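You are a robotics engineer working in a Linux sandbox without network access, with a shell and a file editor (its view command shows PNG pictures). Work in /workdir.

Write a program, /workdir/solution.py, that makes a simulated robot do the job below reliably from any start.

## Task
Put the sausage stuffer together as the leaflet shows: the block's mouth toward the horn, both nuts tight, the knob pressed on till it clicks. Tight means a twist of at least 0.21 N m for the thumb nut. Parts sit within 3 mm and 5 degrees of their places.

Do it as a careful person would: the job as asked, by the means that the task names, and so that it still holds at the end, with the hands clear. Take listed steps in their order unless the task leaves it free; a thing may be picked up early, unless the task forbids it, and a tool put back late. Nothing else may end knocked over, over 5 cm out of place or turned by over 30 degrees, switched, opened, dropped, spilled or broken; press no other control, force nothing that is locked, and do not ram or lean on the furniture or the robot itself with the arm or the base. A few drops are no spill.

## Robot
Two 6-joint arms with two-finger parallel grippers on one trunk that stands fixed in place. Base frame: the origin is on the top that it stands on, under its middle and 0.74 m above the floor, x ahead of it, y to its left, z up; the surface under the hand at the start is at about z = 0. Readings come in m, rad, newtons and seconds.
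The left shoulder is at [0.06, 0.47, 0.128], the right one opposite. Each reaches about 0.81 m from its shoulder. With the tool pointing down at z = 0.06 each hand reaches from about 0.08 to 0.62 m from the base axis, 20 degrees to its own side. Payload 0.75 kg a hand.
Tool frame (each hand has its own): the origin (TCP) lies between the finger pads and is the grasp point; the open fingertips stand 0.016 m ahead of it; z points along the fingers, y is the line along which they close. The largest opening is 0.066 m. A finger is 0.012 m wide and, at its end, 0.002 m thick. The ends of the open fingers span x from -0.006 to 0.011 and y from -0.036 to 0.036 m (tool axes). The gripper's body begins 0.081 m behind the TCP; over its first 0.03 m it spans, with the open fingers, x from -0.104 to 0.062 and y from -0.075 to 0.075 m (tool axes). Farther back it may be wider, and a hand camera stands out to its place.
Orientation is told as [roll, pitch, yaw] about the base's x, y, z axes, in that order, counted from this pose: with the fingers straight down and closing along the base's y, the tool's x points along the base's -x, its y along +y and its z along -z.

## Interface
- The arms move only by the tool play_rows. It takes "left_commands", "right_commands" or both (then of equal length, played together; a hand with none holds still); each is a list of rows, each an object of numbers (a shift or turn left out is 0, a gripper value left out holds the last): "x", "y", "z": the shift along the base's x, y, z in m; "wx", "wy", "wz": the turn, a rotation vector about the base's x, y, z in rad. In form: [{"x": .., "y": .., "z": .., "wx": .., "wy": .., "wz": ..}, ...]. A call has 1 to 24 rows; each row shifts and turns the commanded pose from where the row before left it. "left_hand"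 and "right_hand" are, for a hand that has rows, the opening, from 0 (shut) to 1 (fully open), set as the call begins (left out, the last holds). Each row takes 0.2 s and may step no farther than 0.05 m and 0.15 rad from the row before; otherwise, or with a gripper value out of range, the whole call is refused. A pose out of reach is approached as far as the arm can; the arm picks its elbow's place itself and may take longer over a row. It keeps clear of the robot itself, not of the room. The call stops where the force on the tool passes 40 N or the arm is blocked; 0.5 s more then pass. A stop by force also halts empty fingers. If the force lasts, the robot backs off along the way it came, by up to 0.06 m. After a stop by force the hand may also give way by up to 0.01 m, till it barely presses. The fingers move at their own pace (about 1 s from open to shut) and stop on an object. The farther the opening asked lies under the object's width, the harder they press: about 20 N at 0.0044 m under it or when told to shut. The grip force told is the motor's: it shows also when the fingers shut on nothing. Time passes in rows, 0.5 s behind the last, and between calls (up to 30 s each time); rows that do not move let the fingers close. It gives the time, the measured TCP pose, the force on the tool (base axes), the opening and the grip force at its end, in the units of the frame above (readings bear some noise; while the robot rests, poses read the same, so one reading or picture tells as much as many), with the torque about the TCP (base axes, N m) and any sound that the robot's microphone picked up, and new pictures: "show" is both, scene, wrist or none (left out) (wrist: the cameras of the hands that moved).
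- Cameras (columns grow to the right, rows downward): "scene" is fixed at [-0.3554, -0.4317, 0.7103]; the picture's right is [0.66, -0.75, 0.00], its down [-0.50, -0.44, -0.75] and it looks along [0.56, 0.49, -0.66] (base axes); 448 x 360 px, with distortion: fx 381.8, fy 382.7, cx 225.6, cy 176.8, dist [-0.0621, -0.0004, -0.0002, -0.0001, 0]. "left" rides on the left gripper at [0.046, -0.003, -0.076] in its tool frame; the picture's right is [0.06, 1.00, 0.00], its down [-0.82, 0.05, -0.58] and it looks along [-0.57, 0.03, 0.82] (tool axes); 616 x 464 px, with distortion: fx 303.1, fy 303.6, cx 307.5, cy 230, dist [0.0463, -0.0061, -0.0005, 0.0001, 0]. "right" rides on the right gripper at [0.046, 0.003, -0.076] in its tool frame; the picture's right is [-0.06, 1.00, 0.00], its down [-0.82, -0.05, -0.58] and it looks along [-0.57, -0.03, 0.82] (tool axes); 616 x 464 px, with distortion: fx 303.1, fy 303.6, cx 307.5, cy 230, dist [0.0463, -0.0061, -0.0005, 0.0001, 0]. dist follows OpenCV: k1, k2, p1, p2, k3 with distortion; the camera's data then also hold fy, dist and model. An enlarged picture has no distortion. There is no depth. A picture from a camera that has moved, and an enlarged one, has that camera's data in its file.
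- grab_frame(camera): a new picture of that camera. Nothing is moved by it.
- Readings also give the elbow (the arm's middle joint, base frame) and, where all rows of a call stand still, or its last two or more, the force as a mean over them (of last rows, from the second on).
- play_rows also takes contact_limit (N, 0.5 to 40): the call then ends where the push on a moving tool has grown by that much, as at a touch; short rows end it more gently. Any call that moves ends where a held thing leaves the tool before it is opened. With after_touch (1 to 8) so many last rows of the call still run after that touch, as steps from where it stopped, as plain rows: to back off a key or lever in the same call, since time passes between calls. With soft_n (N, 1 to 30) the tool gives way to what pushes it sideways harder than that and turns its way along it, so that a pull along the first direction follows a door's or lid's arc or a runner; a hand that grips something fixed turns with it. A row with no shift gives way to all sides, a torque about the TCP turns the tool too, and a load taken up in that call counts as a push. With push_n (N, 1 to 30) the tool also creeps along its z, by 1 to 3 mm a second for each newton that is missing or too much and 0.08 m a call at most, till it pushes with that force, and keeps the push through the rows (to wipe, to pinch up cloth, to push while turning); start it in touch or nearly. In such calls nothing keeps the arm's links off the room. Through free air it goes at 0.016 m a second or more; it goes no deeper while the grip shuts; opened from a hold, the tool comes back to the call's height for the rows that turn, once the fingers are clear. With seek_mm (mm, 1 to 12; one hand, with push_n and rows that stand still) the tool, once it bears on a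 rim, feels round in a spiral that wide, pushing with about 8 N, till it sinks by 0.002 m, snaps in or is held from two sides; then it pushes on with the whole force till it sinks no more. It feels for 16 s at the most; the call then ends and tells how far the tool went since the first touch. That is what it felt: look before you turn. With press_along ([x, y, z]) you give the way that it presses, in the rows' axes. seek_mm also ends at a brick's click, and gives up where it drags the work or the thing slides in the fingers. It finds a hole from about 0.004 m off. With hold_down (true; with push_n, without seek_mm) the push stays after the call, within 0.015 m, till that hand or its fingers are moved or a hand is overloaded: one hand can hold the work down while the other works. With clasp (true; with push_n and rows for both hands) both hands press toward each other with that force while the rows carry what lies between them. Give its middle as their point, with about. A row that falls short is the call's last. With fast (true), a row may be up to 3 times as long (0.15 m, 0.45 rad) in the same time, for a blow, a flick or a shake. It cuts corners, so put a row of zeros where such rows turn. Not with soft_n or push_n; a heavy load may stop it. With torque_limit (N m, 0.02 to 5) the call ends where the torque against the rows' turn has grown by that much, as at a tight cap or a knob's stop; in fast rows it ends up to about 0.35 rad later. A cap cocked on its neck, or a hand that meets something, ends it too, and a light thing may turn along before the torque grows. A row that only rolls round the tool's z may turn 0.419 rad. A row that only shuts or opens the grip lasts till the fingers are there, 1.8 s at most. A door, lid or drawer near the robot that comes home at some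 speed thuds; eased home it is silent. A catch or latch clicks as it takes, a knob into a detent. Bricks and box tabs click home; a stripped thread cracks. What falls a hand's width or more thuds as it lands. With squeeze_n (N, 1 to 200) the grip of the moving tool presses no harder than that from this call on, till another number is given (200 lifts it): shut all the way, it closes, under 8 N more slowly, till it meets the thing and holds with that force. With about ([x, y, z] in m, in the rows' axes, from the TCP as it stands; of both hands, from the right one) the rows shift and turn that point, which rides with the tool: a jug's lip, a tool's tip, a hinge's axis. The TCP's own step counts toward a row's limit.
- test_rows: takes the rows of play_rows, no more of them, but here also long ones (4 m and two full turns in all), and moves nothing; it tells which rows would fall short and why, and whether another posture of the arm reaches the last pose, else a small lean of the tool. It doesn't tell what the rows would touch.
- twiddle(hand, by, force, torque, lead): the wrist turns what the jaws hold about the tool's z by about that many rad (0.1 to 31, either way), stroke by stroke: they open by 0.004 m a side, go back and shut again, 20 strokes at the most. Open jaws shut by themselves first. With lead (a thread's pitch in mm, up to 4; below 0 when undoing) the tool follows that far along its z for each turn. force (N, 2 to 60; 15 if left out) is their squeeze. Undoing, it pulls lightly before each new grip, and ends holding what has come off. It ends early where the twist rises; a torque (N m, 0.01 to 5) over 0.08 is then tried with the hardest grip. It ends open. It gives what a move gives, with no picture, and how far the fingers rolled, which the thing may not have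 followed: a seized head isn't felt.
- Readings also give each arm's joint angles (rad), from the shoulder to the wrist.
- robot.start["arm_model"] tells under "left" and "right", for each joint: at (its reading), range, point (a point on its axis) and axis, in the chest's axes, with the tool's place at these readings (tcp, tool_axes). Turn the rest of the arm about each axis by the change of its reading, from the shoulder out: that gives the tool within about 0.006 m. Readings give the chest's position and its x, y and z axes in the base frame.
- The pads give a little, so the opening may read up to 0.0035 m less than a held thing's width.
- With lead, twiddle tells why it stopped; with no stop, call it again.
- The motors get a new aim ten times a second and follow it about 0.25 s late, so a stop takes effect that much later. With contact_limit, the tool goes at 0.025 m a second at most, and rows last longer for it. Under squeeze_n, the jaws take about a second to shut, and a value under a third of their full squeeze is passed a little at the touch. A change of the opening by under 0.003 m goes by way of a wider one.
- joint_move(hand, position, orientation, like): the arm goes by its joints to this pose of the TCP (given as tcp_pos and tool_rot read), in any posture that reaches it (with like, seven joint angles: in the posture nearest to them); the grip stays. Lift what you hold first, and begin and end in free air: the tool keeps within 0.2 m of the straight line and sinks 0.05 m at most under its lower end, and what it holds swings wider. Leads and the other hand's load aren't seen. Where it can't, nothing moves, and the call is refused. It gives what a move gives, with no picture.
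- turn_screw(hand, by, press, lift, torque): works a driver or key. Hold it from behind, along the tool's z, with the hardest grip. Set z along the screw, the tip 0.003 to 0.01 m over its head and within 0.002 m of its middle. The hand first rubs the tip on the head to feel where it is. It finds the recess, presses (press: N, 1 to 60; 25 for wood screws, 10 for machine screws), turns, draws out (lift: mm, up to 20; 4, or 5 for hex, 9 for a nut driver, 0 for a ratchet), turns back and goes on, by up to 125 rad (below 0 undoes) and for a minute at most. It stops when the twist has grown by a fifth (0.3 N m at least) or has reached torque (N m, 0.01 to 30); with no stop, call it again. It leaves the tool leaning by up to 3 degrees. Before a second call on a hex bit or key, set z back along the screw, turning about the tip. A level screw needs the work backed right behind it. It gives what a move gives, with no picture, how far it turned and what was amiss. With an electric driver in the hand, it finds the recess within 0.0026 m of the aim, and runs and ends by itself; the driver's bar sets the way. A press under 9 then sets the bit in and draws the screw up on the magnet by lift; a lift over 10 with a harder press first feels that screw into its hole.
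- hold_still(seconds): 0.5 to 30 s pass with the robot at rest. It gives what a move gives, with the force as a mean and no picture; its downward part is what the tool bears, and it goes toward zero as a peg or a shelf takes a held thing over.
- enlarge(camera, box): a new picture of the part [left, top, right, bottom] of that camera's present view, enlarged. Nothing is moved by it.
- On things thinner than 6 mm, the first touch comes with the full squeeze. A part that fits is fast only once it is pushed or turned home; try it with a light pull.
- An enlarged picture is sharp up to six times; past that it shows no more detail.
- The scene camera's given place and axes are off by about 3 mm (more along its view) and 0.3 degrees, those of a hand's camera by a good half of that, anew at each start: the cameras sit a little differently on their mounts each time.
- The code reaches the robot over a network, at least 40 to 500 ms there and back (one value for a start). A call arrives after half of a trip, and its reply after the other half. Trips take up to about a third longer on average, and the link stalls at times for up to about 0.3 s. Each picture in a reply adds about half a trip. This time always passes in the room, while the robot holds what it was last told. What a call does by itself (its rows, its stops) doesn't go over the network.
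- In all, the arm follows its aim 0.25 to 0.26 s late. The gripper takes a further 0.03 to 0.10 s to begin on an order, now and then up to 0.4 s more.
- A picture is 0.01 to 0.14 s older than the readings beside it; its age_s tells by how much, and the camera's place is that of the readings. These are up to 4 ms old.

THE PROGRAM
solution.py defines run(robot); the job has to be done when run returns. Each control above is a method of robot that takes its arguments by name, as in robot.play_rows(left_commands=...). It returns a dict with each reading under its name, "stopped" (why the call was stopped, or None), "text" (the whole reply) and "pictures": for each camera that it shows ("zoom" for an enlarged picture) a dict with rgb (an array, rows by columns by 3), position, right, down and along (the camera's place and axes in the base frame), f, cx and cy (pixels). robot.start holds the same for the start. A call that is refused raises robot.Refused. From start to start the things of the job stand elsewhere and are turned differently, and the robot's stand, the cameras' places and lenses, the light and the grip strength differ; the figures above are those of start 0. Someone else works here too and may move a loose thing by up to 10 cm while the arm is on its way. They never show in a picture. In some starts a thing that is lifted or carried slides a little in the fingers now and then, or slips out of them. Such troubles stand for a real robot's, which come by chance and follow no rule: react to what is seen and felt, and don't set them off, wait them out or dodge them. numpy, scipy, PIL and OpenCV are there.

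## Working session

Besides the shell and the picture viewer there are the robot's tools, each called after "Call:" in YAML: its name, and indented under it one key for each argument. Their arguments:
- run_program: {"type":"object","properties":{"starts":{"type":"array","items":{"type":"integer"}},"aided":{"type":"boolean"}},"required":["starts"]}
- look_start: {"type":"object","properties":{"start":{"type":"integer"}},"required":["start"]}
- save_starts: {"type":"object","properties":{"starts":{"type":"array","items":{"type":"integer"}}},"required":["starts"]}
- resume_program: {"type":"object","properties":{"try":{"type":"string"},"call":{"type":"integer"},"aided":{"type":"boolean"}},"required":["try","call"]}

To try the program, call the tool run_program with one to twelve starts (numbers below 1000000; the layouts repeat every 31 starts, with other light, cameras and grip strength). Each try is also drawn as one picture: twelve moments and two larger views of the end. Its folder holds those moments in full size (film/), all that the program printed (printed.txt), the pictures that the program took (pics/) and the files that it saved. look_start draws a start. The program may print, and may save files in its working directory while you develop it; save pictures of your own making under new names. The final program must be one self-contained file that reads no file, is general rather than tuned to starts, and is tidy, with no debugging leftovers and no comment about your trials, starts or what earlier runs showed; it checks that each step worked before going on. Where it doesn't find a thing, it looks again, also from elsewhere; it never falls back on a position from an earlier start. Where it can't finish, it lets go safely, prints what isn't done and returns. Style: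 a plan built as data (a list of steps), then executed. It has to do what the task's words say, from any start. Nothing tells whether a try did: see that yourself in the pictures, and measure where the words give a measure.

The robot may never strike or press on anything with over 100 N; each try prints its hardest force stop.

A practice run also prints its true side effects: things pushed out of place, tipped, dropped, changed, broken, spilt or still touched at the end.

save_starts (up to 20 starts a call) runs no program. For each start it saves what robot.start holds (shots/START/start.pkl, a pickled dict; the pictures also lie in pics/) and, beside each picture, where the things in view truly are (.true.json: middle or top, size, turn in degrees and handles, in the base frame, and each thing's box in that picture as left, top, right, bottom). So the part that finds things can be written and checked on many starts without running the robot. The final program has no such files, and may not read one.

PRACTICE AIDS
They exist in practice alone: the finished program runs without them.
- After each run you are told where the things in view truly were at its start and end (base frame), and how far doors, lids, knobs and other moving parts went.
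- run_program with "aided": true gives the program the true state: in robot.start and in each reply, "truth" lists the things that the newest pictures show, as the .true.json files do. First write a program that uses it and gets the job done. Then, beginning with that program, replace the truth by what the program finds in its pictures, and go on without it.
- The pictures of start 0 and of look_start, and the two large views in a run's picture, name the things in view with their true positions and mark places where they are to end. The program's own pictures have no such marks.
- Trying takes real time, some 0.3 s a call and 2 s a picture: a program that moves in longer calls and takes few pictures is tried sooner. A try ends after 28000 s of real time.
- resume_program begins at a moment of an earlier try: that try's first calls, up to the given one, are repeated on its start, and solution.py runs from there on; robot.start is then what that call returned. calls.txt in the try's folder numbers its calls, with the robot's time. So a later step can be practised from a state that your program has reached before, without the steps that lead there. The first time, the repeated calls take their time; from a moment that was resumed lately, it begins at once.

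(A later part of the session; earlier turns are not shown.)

```bash
cd /workdir; cat src/a_geometry.py src/c_parts.py src/e_chain.py
```

```text
import contextlib
import functools
import itertools
from typing import NamedTuple

import cv2
import numpy as np
from scipy.ndimage import gaussian_filter1d
from scipy.spatial import ConvexHull
from scipy.spatial.transform import Rotation

# ---------------------------------------------------------------------------------------------
# Poses (4 x 4 matrices or stacks of them; lengths are in mm throughout, angles in rad)
# ---------------------------------------------------------------------------------------------

DEG = np.pi / 180
X, Y, Z = np.eye(3)


def norm(v):
    return np.linalg.norm(v, axis=-1)


def unit(v):
    return v / (norm(v)[..., None] + 1e-12)


def dot(a, b):
    return np.einsum('...i,...i->...', a, b)


def wrap(angle, period=2 * np.pi):
    return (angle + period / 2) % period - period / 2


def pose(position=(0, 0, 0), turn=(0, 0, 0)):
    stack = np.shape(turn)[:-1]
    T = np.zeros(np.broadcast_shapes(np.shape(position)[:-1], stack) + (4, 4))
    T[..., :3, :3] = Rotation.from_rotvec(np.reshape(turn, (-1, 3))).as_matrix().reshape(stack + (3, 3))
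    T[..., :3, 3], T[..., 3, 3] = position, 1
    return T


def turned(axis, angle):
    return pose(turn=np.multiply.outer(angle, axis))


def lifted(T, height):
    return pose(np.multiply.outer(height, Z)) @ T


def swing(start, end):
    """The smallest turn that takes one direction to another."""
    axis = np.cross(start, end)
    return unit(axis) * np.arctan2(norm(axis), dot(start, end))[..., None]


def inverse(T):
    return np.linalg.inv(T)


def apply(T, points):
    shift = T[:3, 3] if T.ndim == 2 else T[..., None, :3, 3]
    return np.asarray(points, float) @ np.swapaxes(T[..., :3, :3], -1, -2) + shift


def difference(A, B):
    """Shift and turn, in base axes, that take pose B to pose A."""
    return np.r_[A[:3, 3] - B[:3, 3], Rotation.from_matrix(A[:3, :3] @ B[:3, :3].T).as_rotvec()]


def moved(T, step):
    """Pose T after a shift and a turn about its own origin, both in base axes."""
    out = pose(turn=step[..., 3:]) @ T
    out[..., :3, 3] = T[..., :3, 3] + step[..., :3]
    return out


def bearing(v):
    return np.arctan2(v[..., 1], v[..., 0])


def twists(T):
    """Base-frame twists (columns) of small shifts along and turns about the axes of T."""
    R = T[:3, :3]
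    return np.block([[R, np.cross(T[:3, 3], R.T).T], [np.zeros((3, 3)), R]])
from b_shape import *
# ---------------------------------------------------------------------------------------------
# The kit and the robot. The base's frame lies under its pocket, x along the posts, horn to -y
# ---------------------------------------------------------------------------------------------

BOARD = 10.
POST = 64.
POST_TOP = 197.8
ROD_TOP = 175.
AXIS = (0, 0)


def base_shape():
    shape = Shape(2 * np.pi)
    fillet = 3.5
    corners = [(73, 43, 12, 0, 1), (-73, 43, 12, 1, 2), (-73, -28, 12, 2, 3), (-32, -46, -6, 1, 0),
               (-16, -82, 10, 2, 3), (16, -82, 10, 3, 4), (32, -46, -6, 2, 1), (73, -28, 12, 3, 4)]
    for z, up in ((16 - fillet, 1), (fillet + .6, -1)):
        for (x, y, radius, begin, end), following in zip(corners, corners[1:] + corners[:1]):
            arc = np.array([begin, end]) * np.pi / 2
            shape.ring((x, y), abs(radius - fillet), z, (0, up), (np.sign(radius), 0), RED, arc,
                       rounding=fillet)
            out = np.sign(radius) * np.array([np.cos(arc[1]), np.sin(arc[1]), 0])
            shape.line([x, y, z] + (radius - fillet) * out,
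                       [*following[:2], z] + (following[2] - fillet) * out, up * Z, out, RED,
                       rounding=fillet)
    shape.bodies += [box((-81, 81), (-36, 51), (0, 15)), box((-23, 23), (-89, 0), (0, 15))]
    for side in (-1, 1):
        at = (side * POST, 0)
        shape.flanks(at, (9, 35), (9, 109), ANY)
        shape.ring(at, 9, 109, (0, 1), (1, 0), ANY, crease=True)
        shape.bodies.append(Cylinder(at, 9, 16, 109))
        shape.pin(4, 109, POST_TOP, 1.3, at)
        for front, back, half in ((-37, -29, 18), (-86, -78, 16.5)):
            x = side * half
            shape.line((x, front, 16), (x, front, 43), -Y, side * X, ANY)
            shape.line((x, back, 16), (x, back, 43), Y, side * X, ANY)
            shape.line((x, front, 43), (x, back, 43), Z, side * X, ANY, crease=True)
            shape.bodies.append(box((x, x - 7 * side), (front, back), (16, 43)))
    return shape


def block_shape():
    shape = Shape(2 * np.pi)
    shape.brick((-23, 23), (-23, 23), (0, 33.7), WHITE, rounding=2)
    shape.bodies = [box((-22.2, 22.2), (-22.2, 22.2), (1, 33)), Cylinder(AXIS, 12, 33, 41)]
    shape.hole(8.9, 41.8)
    mouth = Shape()
    mouth.ring(AXIS, 9.4, 0, (0, 1), (-.01, 1), LIGHT, crease=True)
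    shape.include(mouth, pose((0, -23, 18), X * np.pi / 2))
    return shape


def horn_shape():
    """The frame lies in the middle of the flange's face; the tube points to -y."""
    upright = Shape()
    upright.drum(13.4, 0, 4.1, ANY, crease=True)
    profile = [(9.5, 4.1), (9.5, 20), (8, 45), (8, 85)]
    for start, end in zip(profile, profile[1:]):
        upright.flanks(AXIS, start, end, ANY)
    upright.ring(AXIS, 8, 85, (0, 1), (1, 0), ANY, crease=True)
    shape = Shape(2 * np.pi)
    shape.spindle = Y
    shape.include(upright, turned(X, np.pi / 2))
    for piece in ([(13.4, 0), (13.4, 4.1)], profile[:3], profile[2:]):
        shape.bodies.append(Hull([(radius * np.cos(angle), -y, radius * np.sin(angle))
                                  for radius, y in piece for angle in np.arange(12) * 30 * DEG]))
    return shape


def barrel_shape():
    shape = Shape()
    shape.drum(38.15, .5, 99.4, ANY, bore=35.6, crease=True)
    shape.hole(35.1, 98.6, ANY)
    shape.hole(14.95, 3.5, ANY)
    shape.hole(14.95, .5, ANY, up=-1)
    shape.bodies.append(Cylinder(AXIS, 37, .5, 3.5, bore=15))
    return shape


def plunger_shape():
    shape = Shape()
    shape.drum(34.25, 1, 19.8, WHITE)
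    for z, way in ((7.4, .01), (12.3, -.01)):
        shape.ring(AXIS, 34.25, z, (1, 0), (1, way), ANY, crease=True)
    shape.pin(6, 19.8, ROD_TOP, 1.8)
    return shape


def lid_shape():
    shape = Shape()
    shape.drum(38.3, 5.8, 9.5, DARK, bore=6.5)
    shape.drum(15.6, 9.5, 25.4, ANY, bore=6.5, foot=False, crease=True)
    shape.drum(34, .5, 5.8, ANY, bore=6.5)
    shape.hole(6.85, 25.4)
    shape.hole(6.85, .5, up=-1)
    return shape


def sleeve_shape():
    shape = Shape()
    shape.drum(8.85, .3, 60.5, DARK)
    shape.hole(4.55, 60.5)
    shape.hole(4.55, .3, up=-1)
    return shape


def bar_shape():
    shape = Shape(np.pi)
    shape.brick((-79.8, 79.8), (-16.8, 16.8), (.3, 11.9), RED)
    for x, radius in ((-POST, 4.9), (0, 10.65), (POST, 4.9)):
        shape.hole(radius, 11.9, ANY, (x, 0))
    return shape


def bush_shape():
    shape = Shape()
    shape.drum(14.9, 11, 21.9, ANY, crease=True)
    shape.drum(9.9, .5, 11, ANY, crease=True)
    shape.hole(6.6, 21.9, ANY)
    shape.hole(6.6, .5, ANY, up=-1)
    return shape


def nut_shape():
    shape = Shape()
    shape.drum(15.7, 5, 17.7, DARK)
    shape.drum(8, .3, 5, ANY, crease=True)
    shape.hole(4.5, 17.7)
    shape.hole(4.5, .3, up=-1)
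    return shape


def knob_shape():
    shape = Shape()
    shape.flanks(AXIS, (16, 1), (16, 17), ANY)
    shape.flanks(AXIS, (21.85, 22.5), (21.85, 32), ANY)
    shape.ring(AXIS, 16, .5, (0, -1), (1, 0), ANY)
    shape.ring(AXIS, 21.85, 22.5, (.7, -1), (1, 0), ANY)
    shape.ring(AXIS, 17.85, 32, (.8, 1), (1, 0), ANY, rounding=4)
    shape.ring(AXIS, 12, 41.3, (0, 1), (1, 1), ANY)
    shape.hole(6.5, .5, ANY, up=-1)
    shape.bodies += [Cylinder(AXIS, 16, .5, 38), Cylinder(AXIS, 21.6, 22.5, 32), Cylinder(AXIS, 12, 38, 41.3)]
    return shape


def leaflet_shape():
    sheet, slope = Shape(), turned(X, -30 * DEG)
    sheet.brick((-210, 210), (0, 2), (0, 305), WHITE)
    shape = Shape(2 * np.pi)
    shape.include(sheet, slope)
    shape.bodies.append(Hull(apply(slope, sheet.bodies[0].corners)))
    return shape


def trunk_shape():
    shape = Shape()
    shape.bodies = [Cylinder(AXIS, 46, 0, 45), Cylinder(AXIS, 38, 45, 85),
                    Hull([(x + 24 * np.cos(angle), 24 * np.sin(angle), z)
                          for x, z in ((3, 60), (-170, 620)) for angle in np.arange(8) * 45 * DEG])]
    shape.bodies += [Cylinder((60, y), radius, 0, top)
                     for y in (-470, 470) for radius, top in ((105, 12), (70, 150))]
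    return shape


def finger_shape(side):
    """One finger in tool axes, with the inner face of its tip at y = 0."""
    shape, flip = Shape(), np.array([1, side, 1])
    shape.line(flip * (-2, .17, 14), flip * (-23.13, 5.95, -45), -side * Y, -X, DARK)
    shape.line(flip * (-1, -.13, 16), flip * (6, -.13, 16), -side * Y, Z, DARK)
    shape.line(flip * (8.73, 4.3, 14), flip * (16.36, 18.19, -22), unit(X + .25 * Z), side * Y, DARK)
    sections = (((-2, 8), (0, 3), 16), ((-14, 17), (3.7, 18), -22), ((-23, 24), (5.5, 24), -46),
                ((-23, 24), (5.5, 25), -70))
    shape.bodies = [Hull([flip * (x, y, z) for xs, ys, z in sections for x in xs for y in ys]),
                    Hull([flip * (21 + 9.5 * np.cos(angle), y, 9.5 * np.sin(angle) - 40)
                          for y in (5, 24) for angle in np.arange(8) * 45 * DEG])]
    return shape


def palm_shape():
    """Rail, motor, wrist, bracket and camera of a gripper, in tool axes."""
    shape = Shape(grain=11)
    shape.bodies = [box((-17, 21), (-75, 75), (-98, -68)), box((-31, 35), (-30, 30), (-100, -90)),
                    box((-28, 28), (-22, 22), (-150, -98)), box((-30, 30), (-30, 30), (-225, -150)),
                    box((-104, -58), (-24, 24), (-148, -100)), box((-60, -28), (-15, 15), (-142, -118)),
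                    box((20, 62), (-10, 10), (-93, -72))]
    return shape


SHAPES = dict(base=base_shape(), block=block_shape(), horn=horn_shape(), barrel=barrel_shape(),
              plunger=plunger_shape(), lid=lid_shape(), sleeve=sleeve_shape(), bar=bar_shape(),
              bush=bush_shape(), nut=nut_shape(), knob=knob_shape(), leaflet=leaflet_shape())
TRUNK, PALM = trunk_shape(), palm_shape()
FINGERS = {side: finger_shape(side) for side in (-1, 1)}
LIMB, LIMB_RADIUS, TABLE = Shape(), 32, Shape()
LIMB.bodies.append(Cylinder(AXIS, LIMB_RADIUS, -10, 310))
TABLE.bodies.append(box((-1000, 1000), (-1000, 1000), (-1000, 0)))
from a_geometry import *
# ---------------------------------------------------------------------------------------------
# Arm kinematics
# ---------------------------------------------------------------------------------------------

DOWN = np.diag([-1., 1, -1, 1])
JOINTS = [0, 1, 3, 4, 5, 6]


def read_pose(reading, hand):
    turn = Rotation.from_euler('xyz', reading[hand + '_tool_rot']).as_rotvec()
    return pose(1000 * np.array(reading[hand + '_tcp_pos']), turn) @ DOWN


class Chain:
    """The six joints of one arm. With all of them at zero it points straight up."""

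    def __init__(self, start, hand):
        model = start['arm_model'][hand]
        chest = 1000 * np.array(start['chest position'])
        angles = np.array(model['at'])[JOINTS]
        _, self.shoulder, elbow, _, wrist, _ = 1000 * np.array(model['point'])[JOINTS] + chest
        self.limits = np.array(model['range'])[JOINTS]
        self.side = np.sign(model['axis'][0][2])
        self.axes = [self.side * Z, Y, Y, self.side * Z, Y, self.side * Z]
        upper = (elbow - self.shoulder) @ (turned(self.axes[0], angles[0]) @ turned(Y, angles[1]))[:3, :3]
        self.crank = np.arctan2(upper[0], upper[2])
        self.upper, self.fore = norm(upper), norm(wrist - elbow)
        self.hand = norm(1000 * np.array(model['tcp']) + chest - wrist)
        self.offsets = [self.shoulder, 0 * Z, upper * [1, 0, 1], 0 * Z, self.fore * Z, 0 * Z]

    def links(self, q):
        """Tool pose, and each joint's point and axis, at the joint angles q."""
        T, points, axes = np.eye(4), [], []
        for offset, axis, angle in zip(self.offsets, self.axes, np.moveaxis(q, -1, 0)):
            T = T @ pose(offset, np.multiply.outer(angle, axis))
            points.append(T[..., :3, 3])
            axes.append(T[..., :3, :3] @ axis)
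        return T @ pose(self.hand * Z), np.stack(points, -2), np.stack(axes, -2)

    def forward(self, q):
        return self.links(q)[0]

    def twists(self, q):
        """The base-frame twist (a column) of each joint."""
        _, points, axes = self.links(q)
        return np.hstack([np.cross(points, axes), axes]).T

    def solve(self, T):
        """Joint angles for the tool pose T with the elbow up; out of reach the arm is straight."""
        wrist = T[..., :3, 3] - self.hand * T[..., :3, 2] - self.shoulder
        waist = bearing(wrist)
        bend = np.arccos(np.clip((dot(wrist, wrist) - self.upper ** 2 - self.fore ** 2)
                                 / (2 * self.upper * self.fore), -1, 1))
        rise = (np.arctan2(norm(wrist[..., :2]), wrist[..., 2])
                - np.arctan2(self.fore * np.sin(bend), self.upper + self.fore * np.cos(bend)))
        R = turned(Y, -rise - bend) @ turned(Z, -waist) @ T
        return np.stack([self.side * waist, rise - self.crank, bend + self.crank,
                         self.side * bearing(R[..., :, 2]), np.arccos(np.clip(R[..., 2, 2], -1, 1)),
                         self.side * np.arctan2(R[..., 2, 1], -R[..., 2, 0])], -1)

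    def margin(self, q):
        """How far, in rad, the joints stay from their ends and from a straight elbow or wrist."""
        low = np.maximum(self.limits[:, 0], [-np.pi, -np.pi, self.crank + .25, -np.pi, .25, -np.pi])
        return np.minimum(q - low, self.limits[:, 1] - q).min(-1)
```

```bash
cd /workdir; cat src/g_search.py; cat dev/mk.py dev/sum.sh dev/lg.sh; ls; ls -d */ | head -50
```

```text
from f_world import *
# ---------------------------------------------------------------------------------------------
# Finding things whose place is unknown
# ---------------------------------------------------------------------------------------------


class Look(NamedTuple):
    """For a kind of thing: the height of its frame as laid out, its paint, points on top that show
    the paint, and by how many degrees about x it may be tipped where it lies after a fall."""
    height: float
    paint: str
    spots: list
    falls: tuple = (0, 90)


LOOKS = dict(
    base=Look(0, 'red', [(x, y, 16) for x in (-75, -40, 40, 75) for y in (-28, 42)] + [(0, -55, 16), (0, -70, 16)]),
    block=Look(BOARD, 'white', [(x, y, 34) for x in (-18, 0, 18) for y in (-18, 18)]),
    horn=Look(27, 'steel', [(x, y, 7) for x in (-4, 4) for y in (-3, -22, -42, -62, -82)], (4, -90)),
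    barrel=Look(BOARD, 'steel', circle(22, 99)),
    plunger=Look(BOARD, 'white', circle(26, 20), (0, 100)),
    lid=Look(BOARD, 'black', circle(30, 10) + circle(11, 25, 4), (0, 180)),
    sleeve=Look(BOARD, 'black', circle(6.5, 60, 4) + [(0, 0, z) for z in (10, 25, 40)]),
    bar=Look(18, 'red', [(x, y, 12) for x in (-72, -45, -20, 20, 45, 72) for y in (-10, 10)]),
    bush=Look(BOARD, 'brass', circle(11, 22), (0, 90, 180)),
    nut=Look(BOARD, 'black', circle(11, 18)),
    knob=Look(BOARD, 'brown', circle(15, 37) + [(0, 0, 41)], (0, 80, 180)),
    leaflet=Look(0, 'white', [(x, .5 * s, .866 * s) for x in (-203, 203) for s in (20, 150, 280)]
                 + [(x, 3, 5) for x in (-100, 0, 100)]))


def lowest(shape, T):
    return apply(T, shape.skin)[..., 2].min(-1)


def rests(kind, fallen):
    """The poses in which a kind of thing may rest over the origin, but for a turn about z."""
    tipped = [turned(X, angle * DEG) for angle in LOOKS[kind].falls]
    if fallen:
        return [lifted(T, BOARD / 2 - lowest(SHAPES[kind], T)) for T in tipped]
    return [pose(LOOKS[kind].height * Z)]


def lookalikes(kind, T, fallen):
    """The poses that give about the same outline as T."""
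    shape = SHAPES[kind]
    if kind == 'block':
        turns = Rotation.create_group('O' if fallen else 'C4').as_rotvec()
    elif kind == 'horn':
        turns = [0 * Z, np.pi * Z]
    else:
        turns = [0 * X, np.pi * X][:1 + (fallen and kind not in ('sleeve', 'bar', 'plunger'))]
    return T @ pose(shape.middle, turns) @ pose(-shape.middle)


def paint_map(picture, paint):
    """How much each pixel looks like a paint, 0 to 1, judged against the wood around it."""
    log = np.log(cv2.GaussianBlur(picture.rgb, (0, 0), 1.2) + 4)
    bright, red, yellow = log[..., 0], log[..., 0] - log[..., 1], log[..., 1] - log[..., 2]
    lit = bright > np.median(bright) - .2
    sure = lit & (yellow > np.percentile(yellow[lit], 60))
    bright, red, yellow = (a - np.median(a[sure]) for a in (bright, red, yellow))
    wood = np.float32((bright > -.5) & (np.abs(red - .7 * yellow) < .17) & (np.abs(red + yellow) < .45))
    around = functools.partial(cv2.blur, ksize=(91, 91))
    bright, red, yellow = (a - around(a * wood) / (around(wood) + .02) for a in (bright, red, yellow))
    margins = dict(red=[(red - .7 * yellow - .2) / .1],
                   white=[(-red - yellow - .2) / .1, (bright + .35) / .1],
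                   steel=[(-red - yellow - .15) / .1],
                   black=[(-bright - .3) / .15, (-red - yellow - .05) / .1],
                   brass=[(yellow - .1) / .1],
                   brown=[(-bright - .05) / .1, (red + .12) / .06, (.5 - red + yellow) / .1])[paint]
    return np.clip(.5 + .5 * np.min(margins, axis=0), 0, 1)


def free_view(world, picture):
    """Which pixels the robot itself does not hide."""
    C, step = world.camera(picture.camera), 4
    col, row = np.meshgrid(*(np.arange(step / 2, size, step) for size in picture.size))
    flat = (np.c_[col.ravel(), row.ravel()] - picture.centre) / picture.focal
    flat /= 1 + picture.bend[0] * dot(flat, flat)[:, None]
    far = apply(C, 1500 * np.c_[flat, np.ones(len(flat))])
    hidden = np.zeros(len(far), bool)
    for _, shape, T in world.screens(picture.camera):
        hidden |= shape.hides(apply(inverse(T), C[:3, 3]), apply(inverse(T), far), -1.5)
    return cv2.resize(hidden.reshape(col.shape).astype(np.uint8), tuple(picture.size)) == 0


def candidates(world, picture, kind, rest, centre, extent, count=5):
    """The best-matching poses of a kind of thing resting within extent of centre, with scores."""
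    shape, (_, paint, spots, _) = SHAPES[kind], LOOKS[kind]
    turning = shape.period if abs(rest[2, 2]) > .99 else 2 * np.pi
    if rest[2, 2] < .9:
        spots = spots + .4 * (shape.skin.mean(0) - spots)
    C = world.camera(picture.camera)
    to_camera, free, painted = inverse(C), free_view(world, picture), paint_map(picture, paint)
    middle = apply(rest, shape.samples[:, :3]).mean(0) * [1, 1, 0]
    rest = pose(-middle) @ rest
    radius = np.linalg.norm(apply(rest, shape.samples[:, :3])[:, :2], axis=1).max()
    pixel_size = np.linalg.norm(C[:3, 3] - [*centre[:2], 40]) / picture.focal[0]

    def at(place):
        return pose((place[0], place[1], 0), place[2] * Z) @ rest

    def lookup(image, pixels):
        col, row = np.moveaxis(np.clip(pixels + .5, 0, picture.size - 1).astype(int), -1, 0)
        return image[row, col] * picture.inside(pixels)

    def share(points, shifts):
        pixels = picture.project(apply(to_camera, points + shifts[:, None]))
        shown = lookup(free, pixels)
        return (lookup(painted, pixels) * shown).sum(1) / np.maximum(shown.sum(1), .7 * len(points))

    def colour(place, shifts):
        around = np.add(circle(radius + 12, BOARD, 12), [*place[:2], 0])
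        return share(apply(at(place), spots), shifts) * (1 - .8 * share(around, shifts) ** 2)

    def scores(place, shifts, blur, samples):
        body = [(kind, shape, at(place))]
        seen = world.outline(picture, body, body, clip=False).thinned(samples)
        pixels = picture.project(apply(to_camera, seen.point + shifts[:, None]))
        shown = lookup(free, pixels)
        edges = (picture.agreement(pixels, seen.normal, seen.tone, blur) * shown).sum(1)
        edges /= np.maximum(shown.sum(1), .7 * shown.shape[1])
        return (.2 + .8 * edges) * (.2 + .8 * colour(place, shifts))

    def grid(step, half):
        x, y = np.meshgrid(*[np.arange(-half, half + 1) * step] * 2)
        return np.c_[x.ravel(), y.ravel(), np.zeros(x.size)]

    def distinct(scored):
        picked = []
        for score, place in sorted(scored, key=lambda item: -item[0]):
            if len(picked) < count and all(norm((place - other)[:2]) > 3 * step
                                           or abs(wrap(place[2] - other[2], turning or 1)) > .6
                                           for _, other in picked):
                picked.append((score, place))
        return picked

    blur = float(np.clip(round(radius / pixel_size / 12), 2, 8))
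    step = 1.3 * blur * pixel_size
    turn_step = 1.5 * step / radius
    tile, found = grid(step, 10), []
    for yaw in np.arange(0, turning or 1e-9, turn_step):
        for corner in grid(21 * step, int(extent / (21 * step) + .5)):
            place = np.r_[centre[:2], yaw] + corner
            shifts = tile[colour(place, tile) > .45]
            if len(shifts):
                score = scores(place, shifts, blur, 60)
                found += [(score[i], place + shifts[i]) for i in np.argsort(-score)[:12]]
    results = []
    for _, place in distinct(found):
        for fine, sharp in ((.5, blur), (.25, max(1., blur / 2)), (.12, max(1., blur / 4))):
            shifts = grid(fine * step, 3)
            turns = np.arange(-2, 3) * fine * turn_step if turning else [0]
            score = np.array([scores(place + turn * Z, shifts, sharp, 150) for turn in turns])
            i, j = np.unravel_index(score.argmax(), score.shape)
            place = place + turns[i] * Z + shifts[j]
        results.append((float(score.max()), place))
    return [(score, at(place)) for score, place in distinct(results)]
"""mk.py LAST [run cp] [extra.py]"""
import sys,glob,base64,zlib,pickle
sys.path.insert(0,'/workdir/dev')
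from build import build
a=sys.argv[1:]; ex=[x for x in a if x.endswith('.py')]; a=[x for x in a if x not in ex]
blob=None
if len(a)>1:
    raw=open(glob.glob(f'/workdir/runs/{a[1]}*')[0]+'/cp%02d.pkl'%int(a[2]),'rb').read(); blob=base64.b85encode(zlib.compress(raw)); print('resume at call',pickle.loads(raw)[1])
open('/tmp/cfg.py','w').write(f'LAST={a[0]}\nRESUME={blob!r}\n')
build(sorted(glob.glob('/workdir/src/*.py'))+['/tmp/cfg.py','/workdir/dev/harness.py']+ex)
for d in /workdir/runs/$1_*; do echo "== $(basename $d) $(grep -c placed $d/printed.txt) steps; $(grep '  twist' $d/printed.txt | awk '{printf "%s ", $2}') $(grep ^END $d/printed.txt)"; grep -v -E "^ +(look|seek|route|follow|nudge|push|grip|lowered|grasp|gap|wide|twist)|^ *$|^CHECK|^STEP|^END|placed|torque grew|heard: snap" $d/printed.txt | cut -c1-${2:-150} | head -${3:-14}; done
# lg.sh run_start from to [width]
awk -v a=$2 -v b=$3 '{ if (match($0,/(look|nudge|push|follow|grip|!) +[0-9]+/)) { s=substr($0,RSTART,RLENGTH); sub(/[^0-9]*/,"",s); n=s+0 } if (n>=a && n<=b) print }' /workdir/runs/$1/printed.txt | grep -v "^ *$" | sed -E 's/^ +//; s/ cpu [0-9.]+//' | cut -c1-${4:-170}
dev
pics
runs
shots
solution.py
src
src_old0
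start0
dev/
pics/
runs/
shots/
src/
src_old0/
start0/
```

```bash
cd /workdir; ls runs | tail -30 | tr '\n' ' '; echo; d=$(ls -d runs/018_start14*); echo $d; bash dev/lg.sh $(basename $d) 415 445 200
```

```text
007_start0 007_start9 008_start9 009_start0 010_start0 011_start1 011_start9 012_start0 012_start2 012_start3 012_start4 012_start5 012_start9 013_start5 014_start5 015_start5 016_start5 017_start5 018_start1 018_start10 018_start11 018_start12 018_start13 018_start14 018_start15 018_start2 018_start6 018_start7 018_start8 018_start9 
runs/018_start14
look 418 rls base 85/35,-,86/73 block -,-,99/1 barrel -,-,92/56 plunger -,95/60,- lid 99/35,98/33,80/17 horn 82/14,-,99/9 sleeve 1 -,98/53,96/30 sleeve 2 -,-,99/3 bar 79/84,97/132,87/52 bush 75/36,80/
gap 2.3 in tool [1.6 0.6 19.4]
nudge 419 z 203.2 err [-0.1 -0.4 -1.1] F [-5.4 -10.4 -4.5] w 50.2
grip 421 0 30.700000000000003 22.1
grip 425 50 50.4 0.0
look 429 rls base 85/36,-,86/73 block -,-,99/1 barrel -,62/1,92/57 plunger -,96/60,- lid 98/36,99/33,81/18 horn 84/14,-,99/8 sleeve 1 -,98/54,96/30 sleeve 2 -,-,99/3 bar 79/83,95/131,86/50 bush 87/35,
gap 1.3 in tool [0.9 0.8 19.4]
nudge 430 z 202.7 err [-0.6 0.5 -0.5] F [-1.2 -3.9 -0.2] w 50.4
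grip 432 0 30.900000000000002 21.9
! 434 play_rows ['stopped in row 8 (right hand): the torque grew by the amount asked; the commanded pose is now the measured one'] 
grip 436 50 49.9 0.2
look 440 rls base 10/70,-,17/68 block -,-,14/1 barrel 20/36,-,14/57 plunger -,30/60,51/4 lid 7/29,4/33,14/21 horn -,-,16/8 sleeve 1 0/9,8/54,70/30 sleeve 2 -,-,0/16 bar 19/75,13/121,27/107 bush 22/63,
the nut 1 is not seen on its post
grip 442 50 49.7 0.0
follow 443 err [-0.2 2.2 -1.5 0.2 0.4 1.1] w 49.9
route right 45 gap 6.0 to [195.9 -52.9 228.3]
follow 444 err [-1.1 1.7 -3.3 -0.2 -0.2 1.2] w 49.9
```

```bash
cd /workdir; grep -n "CHECKPOINT [01] " runs/018_start8/printed.txt runs/018_start9/printed.txt; awk '/CHECKPOINT 0 /,/CHECKPOINT 1 /' runs/018_start8/printed.txt | sed -E 's/^ +//' | cut -c1-150 | head -120
```

```text
runs/018_start8/printed.txt:41:CHECKPOINT 0 call 35 t 76.8 cpu 42
runs/018_start8/printed.txt:214:CHECKPOINT 1 call 183 t 285.5 cpu 64
runs/018_start9/printed.txt:41:CHECKPOINT 0 call 35 t 62.8 cpu 37
runs/018_start9/printed.txt:156:CHECKPOINT 1 call 126 t 180.5 cpu 51
CHECKPOINT 0 call 35 t 76.8 cpu 42
STEP 0 fit block
route right 42 gap 22.0 to [242.8 -139.7 269.8] cpu 0.0
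follow 36 err [0.7 0.3 1.4 0.0 0.2 0.0] w 66.0
look 37 r base 79/229 barrel 47/63 lid 36/36
route left 34 gap 18.9 to [75.4 245.4 79.9] cpu 0.0
follow 38 err [0.3 0.2 -0.0 -0.1 -0.1 0.4] w 63.1
seek block 0.81 [2.6 2.3 -0.0 -0.0 -0.0 0.3]
look 39 l base 81/200[1.4 0.2 0.0 -0.0 -0.0 -0.1] block 89/129[0.3 -1.1 -0.1 -0.1 -0.0 -0.2] plunger 79/121[1.6 0.1 0.1 -0.0 -0.0 -0.0] horn 82/22[0.6
follow 40 err [-0.6 -0.1 0.6 -0.0 -0.0 -0.2] w 63.1
seek block 0.65 [0.1 -0.1 -0.2 0.0 0.0 0.0]
look 41 l base 79/173
grip 42 0 45.1 28.4
follow 43 err [-0.2 0.9 -0.8 0.1 0.1 -0.2] w 45.1
seek block 0.64 [-1.3 0.4 -0.1 0.7 0.8 -0.8]
look 44 l base 83/137 block 80/115[0.1 -0.3 0.2 -0.5 -0.3 0.4]
grasp tilt -30 [0.0 10.4 35.2] slide 0
look 45 s base 87/369 block 98/29 sleeve 2 97/35[0.9 -0.4 -0.1 0.0 -0.0 0.0]
route left 65 gap 12.0 to [194.7 13.0 89.4] cpu 3.3
follow 46 err [1.9 -0.6 0.6 0.1 0.1 0.3] w 45.1
seek block 0.67 [-1.4 1.1 1.7 0.9 -0.6 0.6]
look 49 lrs base 96/141,82/340,88/453 block 47/113,84/76,97/123[-0.2 0.0 -0.2 -1.0 0.7 -0.0]
nudge 50 z 81.1 err [-1.2 -0.2 0.5] F [0.8 -3.1 3.4] w 45.1
nudge 51 z 79.9 err [-0.6 -0.1 -0.7] F [0.5 -2.6 -0.6] w 45.1
push  52 z 72.2 err [-0.3 -0.1 0.6] F [-0.3 0.5 3.5] w 45.1
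lowered, left 0.5
push  53 z 63.0 err [0.2 1.0 -0.1] F [0.0 -3.0 3.4] w 45.1
lowered, left 0.4
nudge 54 z 60.1 err [-0.3 0.4 -1.5] F [-5.9 12.0 -0.2] w 45.1
nudge 55 z 60.7 err [-0.5 -0.2 -0.9] F [8.7 -17.3 -2.1] w 45.1
push  56 z 56.2 err [0.2 0.5 3.6] F [-0.7 2.6 8.5] w 45.1
push  57 z 56.0 err [0.4 0.5 3.4] F [-5.8 13.5 5.8] w 45.1
push  58 z 55.9 err [0.3 0.8 6.5] F [2.2 -1.7 12.8] w 45.1
lowered, left 3.4
nudge 59 z 59.3 err [0.0 1.1 -2.3] F [-5.9 10.5 -2.0] w 45.1
nudge 60 z 62.3 err [0.2 0.3 0.7] F [2.9 -6.2 -5.5] w 45.1
push  61 z 56.0 err [1.0 1.4 2.8] F [-6.8 12.8 5.4] w 45.1
push  62 z 56.0 err [1.0 1.3 3.4] F [-4.6 16.8 6.2] w 45.1
push  63 z 55.9 err [1.0 1.4 6.3] F [-2.1 12.0 11.2] w 45.1
lowered, left 3.4
nudge 64 z 65.4 err [-1.6 -0.3 0.8] F [0.3 -1.5 -7.4] w 45.1
seek block 0.76 [0.0 0.4 0.0 -0.1 0.7 -0.5]
look 67 lrs base 98/85,85/326,92/472 block 83/115,88/33,98/121[0.3 0.1 0.4 -0.2 -0.2 0.5]
nudge 68 z 61.9 err [-0.8 0.6 0.2] F [-0.5 2.7 2.6] w 45.1
nudge 69 z 61.1 err [-0.3 0.4 -0.6] F [0.3 -1.0 -3.0] w 45.1
push  70 z 59.0 err [1.1 -1.6 6.4] F [2.1 -1.4 9.3] w 45.1
push  71 z 58.9 err [1.2 -1.6 6.3] F [-1.1 2.3 9.0] w 45.1
lowered, left 6.2
nudge 72 z 63.4 err [1.3 -1.5 1.7] F [0.5 0.3 -6.2] w 45.1
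nudge 73 z 62.3 err [0.6 -0.4 0.6] F [8.3 -19.2 -3.1] w 45.1
push  74 z 58.3 err [1.5 -0.6 5.0] F [3.7 -4.1 11.7] w 45.1
push  75 z 58.2 err [1.5 -0.7 5.6] F [5.9 -6.7 13.9] w 45.1
push  76 z 58.1 err [1.5 -0.7 8.5] F [3.5 -4.7 16.1] w 45.1
lowered, left 5.4
nudge 77 z 61.7 err [-0.2 0.2 0.0] F [-5.5 11.4 -1.3] w 45.1
push  78 z 58.3 err [0.6 -0.9 5.6] F [4.1 -7.0 12.9] w 45.1
push  79 z 58.3 err [0.5 -1.1 5.6] F [-3.2 8.3 6.5] w 45.1
push  80 z 58.2 err [0.5 -0.8 8.5] F [3.2 -3.7 13.5] w 45.1
lowered, left 5.5
nudge 81 z 61.0 err [-1.2 1.4 -3.6] F [-5.0 9.2 -2.5] w 45.1
nudge 82 z 64.3 err [-0.0 -0.1 -0.4] F [0.1 0.6 -6.4] w 45.1
seek block 0.83 [0.2 -0.3 -0.0 -0.3 -0.4 0.1]
look 85 lrs base 99/74,83/334,92/470 block 87/115,89/30,98/120
nudge 86 z 66.1 err [1.9 -0.6 4.5] F [7.5 -13.7 -3.0] w 45.1
nudge 87 z 62.3 err [-1.2 -0.5 0.7] F [1.0 -1.1 2.4] w 45.1
nudge 88 z 61.4 err [-0.9 0.1 -0.2] F [0.7 -1.2 -0.8] w 45.1
nudge 89 z 60.9 err [0.2 0.4 -0.7] F [-2.0 4.4 -4.0] w 45.1
push  90 z 58.0 err [1.2 -0.0 5.4] F [0.8 1.6 11.3] w 45.1
push  91 z 57.5 err [1.4 0.5 4.9] F [4.0 -2.1 11.8] w 45.1
push  92 z 57.3 err [1.5 0.6 8.2] F [3.0 -0.5 15.0] w 45.1
lowered, left 4.7
nudge 93 z 60.0 err [-0.5 0.9 -1.6] F [-5.9 13.4 -1.1] w 45.1
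nudge 94 z 61.7 err [0.1 -0.4 0.1] F [2.4 -6.3 -5.6] w 45.1
push  95 z 58.5 err [1.1 -1.2 5.8] F [2.7 -2.7 11.1] w 45.1
push  96 z 58.4 err [1.0 -1.3 5.8] F [3.6 -5.9 11.7] w 45.1
push  97 z 58.4 err [1.0 -1.4 8.8] F [5.2 -6.6 14.1] w 45.1
lowered, left 5.8
nudge 98 z 61.3 err [-0.1 -0.2 -0.3] F [-6.8 13.7 -1.3] w 45.1
push  99 z 58.8 err [1.0 -1.2 6.2] F [5.8 -6.4 12.9] w 45.1
push  100 z 58.7 err [0.9 -1.3 6.1] F [6.2 -7.7 13.8] w 45.1
lowered, left 6.2
nudge 101 z 65.3 err [-0.4 0.1 0.7] F [-0.3 -2.3 -6.6] w 45.1
seek block 0.81 [0.2 0.0 -0.3 -0.0 -0.6 -0.1]
look 104 lrs base 98/82,85/329,92/470 block 87/115,88/33,98/120
nudge 105 z 62.8 err [0.0 0.9 1.2] F [1.7 -1.7 4.1] w 45.1
nudge 106 z 60.8 err [0.1 0.3 -0.8] F [-8.3 14.6 -0.8] w 45.1
push  107 z 58.4 err [0.9 -0.5 5.7] F [4.9 -6.8 12.3] w 45.1
push  108 z 58.4 err [0.9 -0.6 5.7] F [1.6 -0.4 11.4] w 45.1
push  109 z 58.3 err [0.9 -0.7 8.6] F [3.9 -1.1 15.1] w 45.1
lowered, left 5.6
the block does not go in
follow 111 err [0.3 -0.7 1.1 0.1 -0.0 -0.3] w 45.1
look 112 s base 84/331 block 52/64
route left 2 gap 12.0 to [195.4 12.9 89.6] cpu 0.0
follow 113 err [0.5 0.2 0.1 -0.2 0.1 -0.1] w 45.1
seek block 0.79 [-0.3 0.5 -0.0 0.2 -0.1 -0.5]
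look 116 lrs base 97/141,86/336,89/454 block 71/115,83/69,97/122
nudge 117 z 82.3 err [0.2 -0.8 1.6] F [2.0 -0.6 2.6] w 45.1
nudge 118 z 81.1 err [0.4 -0.9 0.3] F [-1.4 4.3 1.6] w 45.1
nudge 119 z 80.2 err [0.8 0.1 -0.6] F [-5.5 9.4 -0.2] w 45.1
nudge 120 z 80.0 err [-0.5 0.7 -0.8] F [-5.4 11.3 -1.0] w 45.1
nudge 121 z 80.7 err [-0.3 0.4 -0.1] F [-1.5 2.8 -4.4] w 45.1
push  122 z 72.5 err [0.5 0.5 0.8] F [0.7 -1.7 3.4] w 45.1
lowered, left 0.7
push  123 z 63.4 err [-0.8 0.2 -0.0] F [0.0 -1.2 4.4] w 45.1
lowered, left 0.7
nudge 124 z 61.3 err [-0.6 -0.0 -0.4] F [1.2 -2.8 2.9] w 45.1
nudge 125 z 60.6 err [-0.5 0.6 -1.2] F [5.0 -9.7 -5.7] w 45.1
nudge 126 z 63.8 err [0.7 -0.4 2.0] F [5.3 -10.2 -4.5] w 45.1
nudge 127 z 63.6 err [0.7 -0.2 1.9] F [0.1 3.1 2.5] w 45.1
nudge 128 z 61.4 err [0.1 0.2 -0.3] F [-2.6 5.4 1.7] w 45.1
push  129 z 56.7 err [0.7 0.8 4.0] F [4.3 -5.1 12.3] w 45.1
push  130 z 56.7 err [0.6 0.9 3.9] F [4.7 -4.1 12.4] w 45.1
push  131 z 56.6 err [0.6 0.9 6.9] F [-2.1 9.4 11.7] w 45.1
lowered, left 3.9
nudge 132 z 61.1 err [-1.5 -0.6 -0.7] F [0.5 -0.9 -6.7] w 45.1
nudge 133 z 61.7 err [0.1 -0.3 -0.1] F [3.1 -6.6 -4.3] w 45.1
push  134 z 57.2 err [0.9 1.1 4.5] F [3.8 -3.9 11.6] w 45.1
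push  135 z 57.1 err [0.8 1.0 4.4] F [-7.8 18.7 6.6] w 45.1
push  136 z 56.9 err [0.9 1.2 7.3] F [3.2 -1.3 15.8] w 45.1
```

```bash
cd /workdir; bash dev/lg.sh 018_start8 137 184 130; echo; awk '/CHECKPOINT 0 /,/CHECKPOINT 1 /' runs/018_start9/printed.txt | sed -E 's/^ +//' | cut -c1-130 | tail -n +14 | grep -v "^nudge"
```

```text
nudge 137 z 64.0 err [-0.9 0.2 -0.7] F [0.2 -1.8 -6.2] w 45.1
seek block 0.82 [0.4 -0.1 0.0 -0.2 -0.1 -0.3]
look 140 lrs base 99/76,84/331,92/471 block 87/115,85/31,99/120
nudge 141 z 64.7 err [0.2 0.4 3.1] F [7.1 -16.5 -1.8] w 45.1
nudge 142 z 61.5 err [0.3 -0.5 -0.1] F [-6.4 13.8 -0.5] w 45.1
push  143 z 58.6 err [0.6 -1.2 6.0] F [5.1 -7.4 13.6] w 45.1
push  144 z 58.4 err [0.7 -1.3 5.8] F [6.3 -9.9 13.1] w 45.1
lowered, left 5.8
nudge 145 z 61.3 err [-0.7 -0.1 -0.3] F [-1.4 2.9 -5.7] w 45.1
nudge 146 z 61.4 err [-0.2 -0.1 -0.2] F [5.7 -12.3 -3.4] w 45.1
push  147 z 56.8 err [1.5 1.0 4.2] F [1.4 0.9 7.7] w 45.1
push  148 z 56.2 err [1.5 1.5 3.6] F [-2.5 9.3 8.2] w 45.1
push  149 z 56.2 err [1.6 1.5 7.2] F [2.5 0.8 15.0] w 45.1
lowered, left 3.6
nudge 150 z 60.6 err [1.2 0.9 -1.0] F [-0.3 -1.0 -6.4] w 45.1
nudge 151 z 62.2 err [-0.4 -0.0 0.6] F [2.9 -4.6 -6.1] w 45.1
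push  152 z 58.8 err [0.9 -1.4 5.5] F [0.3 1.7 9.8] w 45.1
push  153 z 58.7 err [0.9 -1.4 6.1] F [4.8 -7.1 11.2] w 45.1
lowered, left 6.1
nudge 154 z 62.7 err [-1.3 0.6 -1.9] F [0.1 -2.2 -7.4] w 45.1
seek block 0.8 [0.2 0.2 -0.0 0.1 -0.1 0.1]
look 157 lrs base 99/72,83/336,92/469 block 86/116,90/31,98/117
nudge 158 z 64.6 err [0.3 -0.3 3.0] F [7.1 -13.3 -0.9] w 45.1
nudge 159 z 58.0 err [-0.4 1.3 -3.6] F [-5.1 11.0 -0.1] w 45.1
nudge 160 z 61.4 err [0.4 -1.0 -0.2] F [1.8 -2.2 -6.8] w 45.1
nudge 161 z 62.4 err [-0.8 0.4 0.8] F [3.2 -8.6 -3.4] w 45.1
nudge 162 z 61.7 err [0.0 -0.5 0.1] F [-7.2 13.7 -1.2] w 45.1
push  163 z 58.7 err [0.7 -1.3 6.1] F [-1.1 3.9 7.9] w 45.1
push  164 z 58.7 err [0.7 -1.3 6.2] F [0.7 -0.4 9.9] w 45.1
lowered, left 6.2
nudge 165 z 62.1 err [-0.1 0.2 0.6] F [-0.8 3.4 -5.6] w 45.1
push  166 z 58.1 err [1.0 -0.4 4.9] F [-0.1 2.3 7.0] w 45.1
push  167 z 56.8 err [1.4 0.9 4.3] F [2.6 -0.9 10.4] w 45.1
push  168 z 56.4 err [1.5 1.2 3.9] F [-0.1 5.3 10.1] w 45.1
push  169 z 56.4 err [1.7 1.4 7.3] F [1.3 4.7 13.5] w 45.1
lowered, left 3.9
nudge 170 z 61.7 err [-1.4 -0.7 0.1] F [1.3 -2.6 -7.5] w 45.1
nudge 171 z 62.5 err [-0.4 -0.1 0.9] F [0.9 -3.2 -1.1] w 45.1
push  172 z 56.3 err [1.4 0.9 2.8] F [-2.5 9.2 7.9] w 45.1
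push  173 z 56.1 err [1.5 1.0 3.5] F [4.7 -2.1 10.3] w 45.1
push  174 z 51.2 err [1.9 1.1 1.8] F [-1.9 3.3 7.1] w 45.1
lowered, left -1.3
push  175 z 51.2 err [0.5 1.0 3.6] F [1.6 3.8 9.0] w 45.1
push  176 z 51.2 err [0.5 1.1 6.6] F [2.4 1.6 14.1] w 45.1
lowered, left 3.7
grip 178 58 58.1 0.0
follow 179 err [0.7 0.1 0.2 -0.2 -0.0 -0.2] w 58.1
seek block 0.89 [0.2 -1.8 -0.3 -0.5 -0.5 0.3]
look 182 lrs base 93/137,87/394,92/487 block 90/124,99/58,99/120[-0.3 -0.2 -0.1 0.5 0.3 -0.3] plunger -,1/26,99/9
look 183 s base 66/114 block 71/20 barrel 48/49 horn 42/32
wide nut 2 93/14 horn 42/32 lid 82/32 sleeve 2 84/16 bar 91/58 sleeve 1 85/16 base 66/114 bush 93/23 plunger 60/55 knob 85/22 barr
placed block [0.5 0.4 15.4]
CHECKPOINT 1 call 183 t 285.5
STEP 1 fit horn
route left 72 gap 15.4 to [58.6 123.7 270.0]

grip 43 0 45.1 27.4
follow 44 err [0.1 -1.3 -0.8 -0.0 0.1 -0.1] w 45.1
seek block 0.87 [-0.9 0.1 -0.1 -0.9 0.5 0.3]
look 45 l block 91/169 lid 40/47
grasp tilt 40 [-0.0 -16.7 30.7] slide 0
look 46 s base 81/380
route left 47 gap 8.8 to [173.4 27.3 84.3] cpu 2.6
follow 47 err [2.4 1.0 -0.6 0.2 -0.0 0.2] w 45.1
seek block 0.67 [0.4 0.1 -1.5 0.4 0.4 -1.3]
look 50 lrs base 94/275,68/467,83/400 block 84/170,72/170,68/59[-0.3 0.4 0.9 -0.7 -0.5 0.2] plunger -,37/138,45/7 sleeve 2 76/28,-
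push  55 z 67.1 err [-0.4 -0.3 0.1] F [-1.4 -0.6 3.7] w 45.1
lowered, left 0.1
push  56 z 58.1 err [0.4 0.5 0.0] F [-0.6 -0.3 3.8] w 45.1
lowered, left 0.1
push  58 z 51.8 err [0.6 -0.3 3.8] F [-2.6 0.8 10.3] w 45.1
push  59 z 51.9 err [0.8 -0.4 3.9] F [-1.6 10.4 6.1] w 45.1
push  60 z 51.8 err [0.6 -0.2 6.7] F [-0.7 3.0 12.0] w 45.1
lowered, left 3.9
push  62 z 50.9 err [0.6 0.4 2.9] F [0.0 2.1 5.9] w 45.1
push  63 z 51.1 err [0.5 0.1 3.1] F [-1.0 15.5 6.1] w 45.1
push  64 z 50.9 err [0.6 0.1 5.7] F [-2.7 4.4 11.2] w 45.1
push  65 z 50.6 err [0.7 0.2 8.5] F [-2.5 10.9 15.1] w 45.1
lowered, left 2.9
push  66 z 50.7 err [0.2 0.6 7.7] F [-3.6 14.9 13.3] w 45.1
lowered, left 7.9
push  67 z 50.8 err [-1.3 0.5 7.8] F [-3.8 13.8 13.5] w 45.1
push  68 z 50.7 err [-1.2 0.4 10.6] F [-4.3 14.9 21.3] w 45.1
push  69 z 50.7 err [-1.2 0.4 13.7] F [-5.9 17.5 21.6] w 45.1
lowered, left 8.0
push  70 z 50.8 err [1.9 0.3 7.8] F [-4.2 14.1 13.9] w 45.1
push  71 z 50.7 err [1.9 0.3 10.7] F [-2.1 13.6 16.7] w 45.1
push  72 z 50.7 err [1.9 0.3 13.7] F [-2.7 14.0 20.5] w 45.1
lowered, left 8.0
push  73 z 50.7 err [0.4 -1.1 7.7] F [-3.1 3.3 12.0] w 45.1
push  74 z 50.6 err [0.3 -1.0 10.6] F [-4.3 4.0 17.7] w 45.1
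push  75 z 50.6 err [0.3 -0.9 13.7] F [-5.6 8.8 21.0] w 45.1
lowered, left 7.9
push  76 z 50.9 err [0.5 1.6 7.9] F [-3.1 21.2 13.9] w 45.1
push  77 z 50.8 err [0.5 1.4 10.7] F [-4.8 21.2 19.2] w 45.1
push  78 z 50.6 err [0.5 1.5 13.5] F [-6.8 16.9 24.6] w 45.1
lowered, left 8.0
the block sticks 4 mm above its seat
follow 80 err [-1.3 -0.2 0.7 -0.2 0.3 -0.3] w 45.1
look 81 s base 80/318 block 76/30
route left 2 gap 12.0 to [172.7 27.2 85.0] cpu 0.0
follow 82 err [-0.4 0.0 1.8 -0.3 0.1 0.3] w 45.1
seek block 0.88 [-0.6 -0.1 -0.6 -0.3 1.3 0.4]
look 85 lrs base 95/294,86/464,86/405 block 96/171,91/170,91/49[-0.4 -0.2 0.8 0.0 0.1 -0.1] plunger -,35/142,46/6
push  87 z 66.1 err [0.2 0.6 -0.2] F [0.1 0.0 3.4] w 45.1
lowered, left -0.1
push  88 z 57.5 err [0.4 0.2 0.2] F [0.0 -1.1 3.7] w 45.1
lowered, left 0.3
push  91 z 50.3 err [0.0 0.4 3.0] F [-1.9 2.4 7.2] w 45.1
push  92 z 50.4 err [0.1 0.3 3.1] F [1.0 13.6 6.2] w 45.1
push  93 z 50.4 err [0.1 0.1 6.0] F [-2.0 16.2 12.6] w 45.1
lowered, left 3.2
push  95 z 51.0 err [2.0 -0.5 3.0] F [-1.0 5.3 9.1] w 45.1
push  96 z 51.0 err [1.9 -0.5 3.7] F [1.1 12.9 6.0] w 45.1
push  97 z 50.8 err [1.9 -0.4 6.4] F [-2.8 3.0 13.0] w 45.1
lowered, left 3.7
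seek block 0.93 [-0.2 -0.2 0.0 -0.2 0.3 0.1]
look 101 lrs base 97/285,90/454,90/386 block 90/171,99/144,99/42 plunger -,37/132,-
push  104 z 50.7 err [0.9 0.2 3.7] F [0.0 2.9 8.2] w 45.1
push  105 z 50.8 err [1.2 0.0 3.8] F [0.7 14.3 5.4] w 45.1
push  106 z 50.5 err [1.2 -0.1 6.6] F [-1.9 7.3 13.6] w 45.1
lowered, left 3.8
push  109 z 50.3 err [1.3 -0.1 3.3] F [0.0 5.6 8.4] w 45.1
push  110 z 50.2 err [1.2 -0.1 3.2] F [1.4 7.2 6.5] w 45.1
push  111 z 50.0 err [1.2 -0.1 6.1] F [0.0 6.0 10.9] w 45.1
lowered, left 3.1
push  115 z 50.3 err [1.2 1.4 3.3] F [-1.2 5.9 8.7] w 45.1
push  116 z 50.2 err [1.3 1.4 3.2] F [-0.4 9.6 8.1] w 45.1
push  117 z 45.6 err [1.1 1.6 1.7] F [-0.8 3.3 6.9] w 45.1
lowered, left -1.3
push  118 z 45.3 err [-0.4 0.6 3.4] F [-4.7 1.2 10.5] w 45.1
push  119 z 45.1 err [-0.4 0.7 6.4] F [-5.1 4.9 14.6] w 45.1
lowered, left 3.3
grip 121 58 58.2 0.0
follow 122 err [0.6 0.1 0.6 0.3 0.0 0.0] w 58.2
seek block 0.89 [0.2 -0.8 0.2 0.3 0.7 0.1]
look 125 lrs base 89/385,90/536,88/432 block 97/163,93/155,82/68 plunger -,41/135,-
look 126 s base 66/97 block 53/11 barrel 30/17 horn 23/27
wide sleeve 1 87/15 knob 84/20 plunger 73/15 base 66/97 nut 1 85/12 lid 81/16 barrel 30/17 nut 2 84/12 sleeve 2 76/15 bush 72/19 h
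placed block [0.4 0.4 15.6]
CHECKPOINT 1 call 126 t 180.5 cpu 51
```

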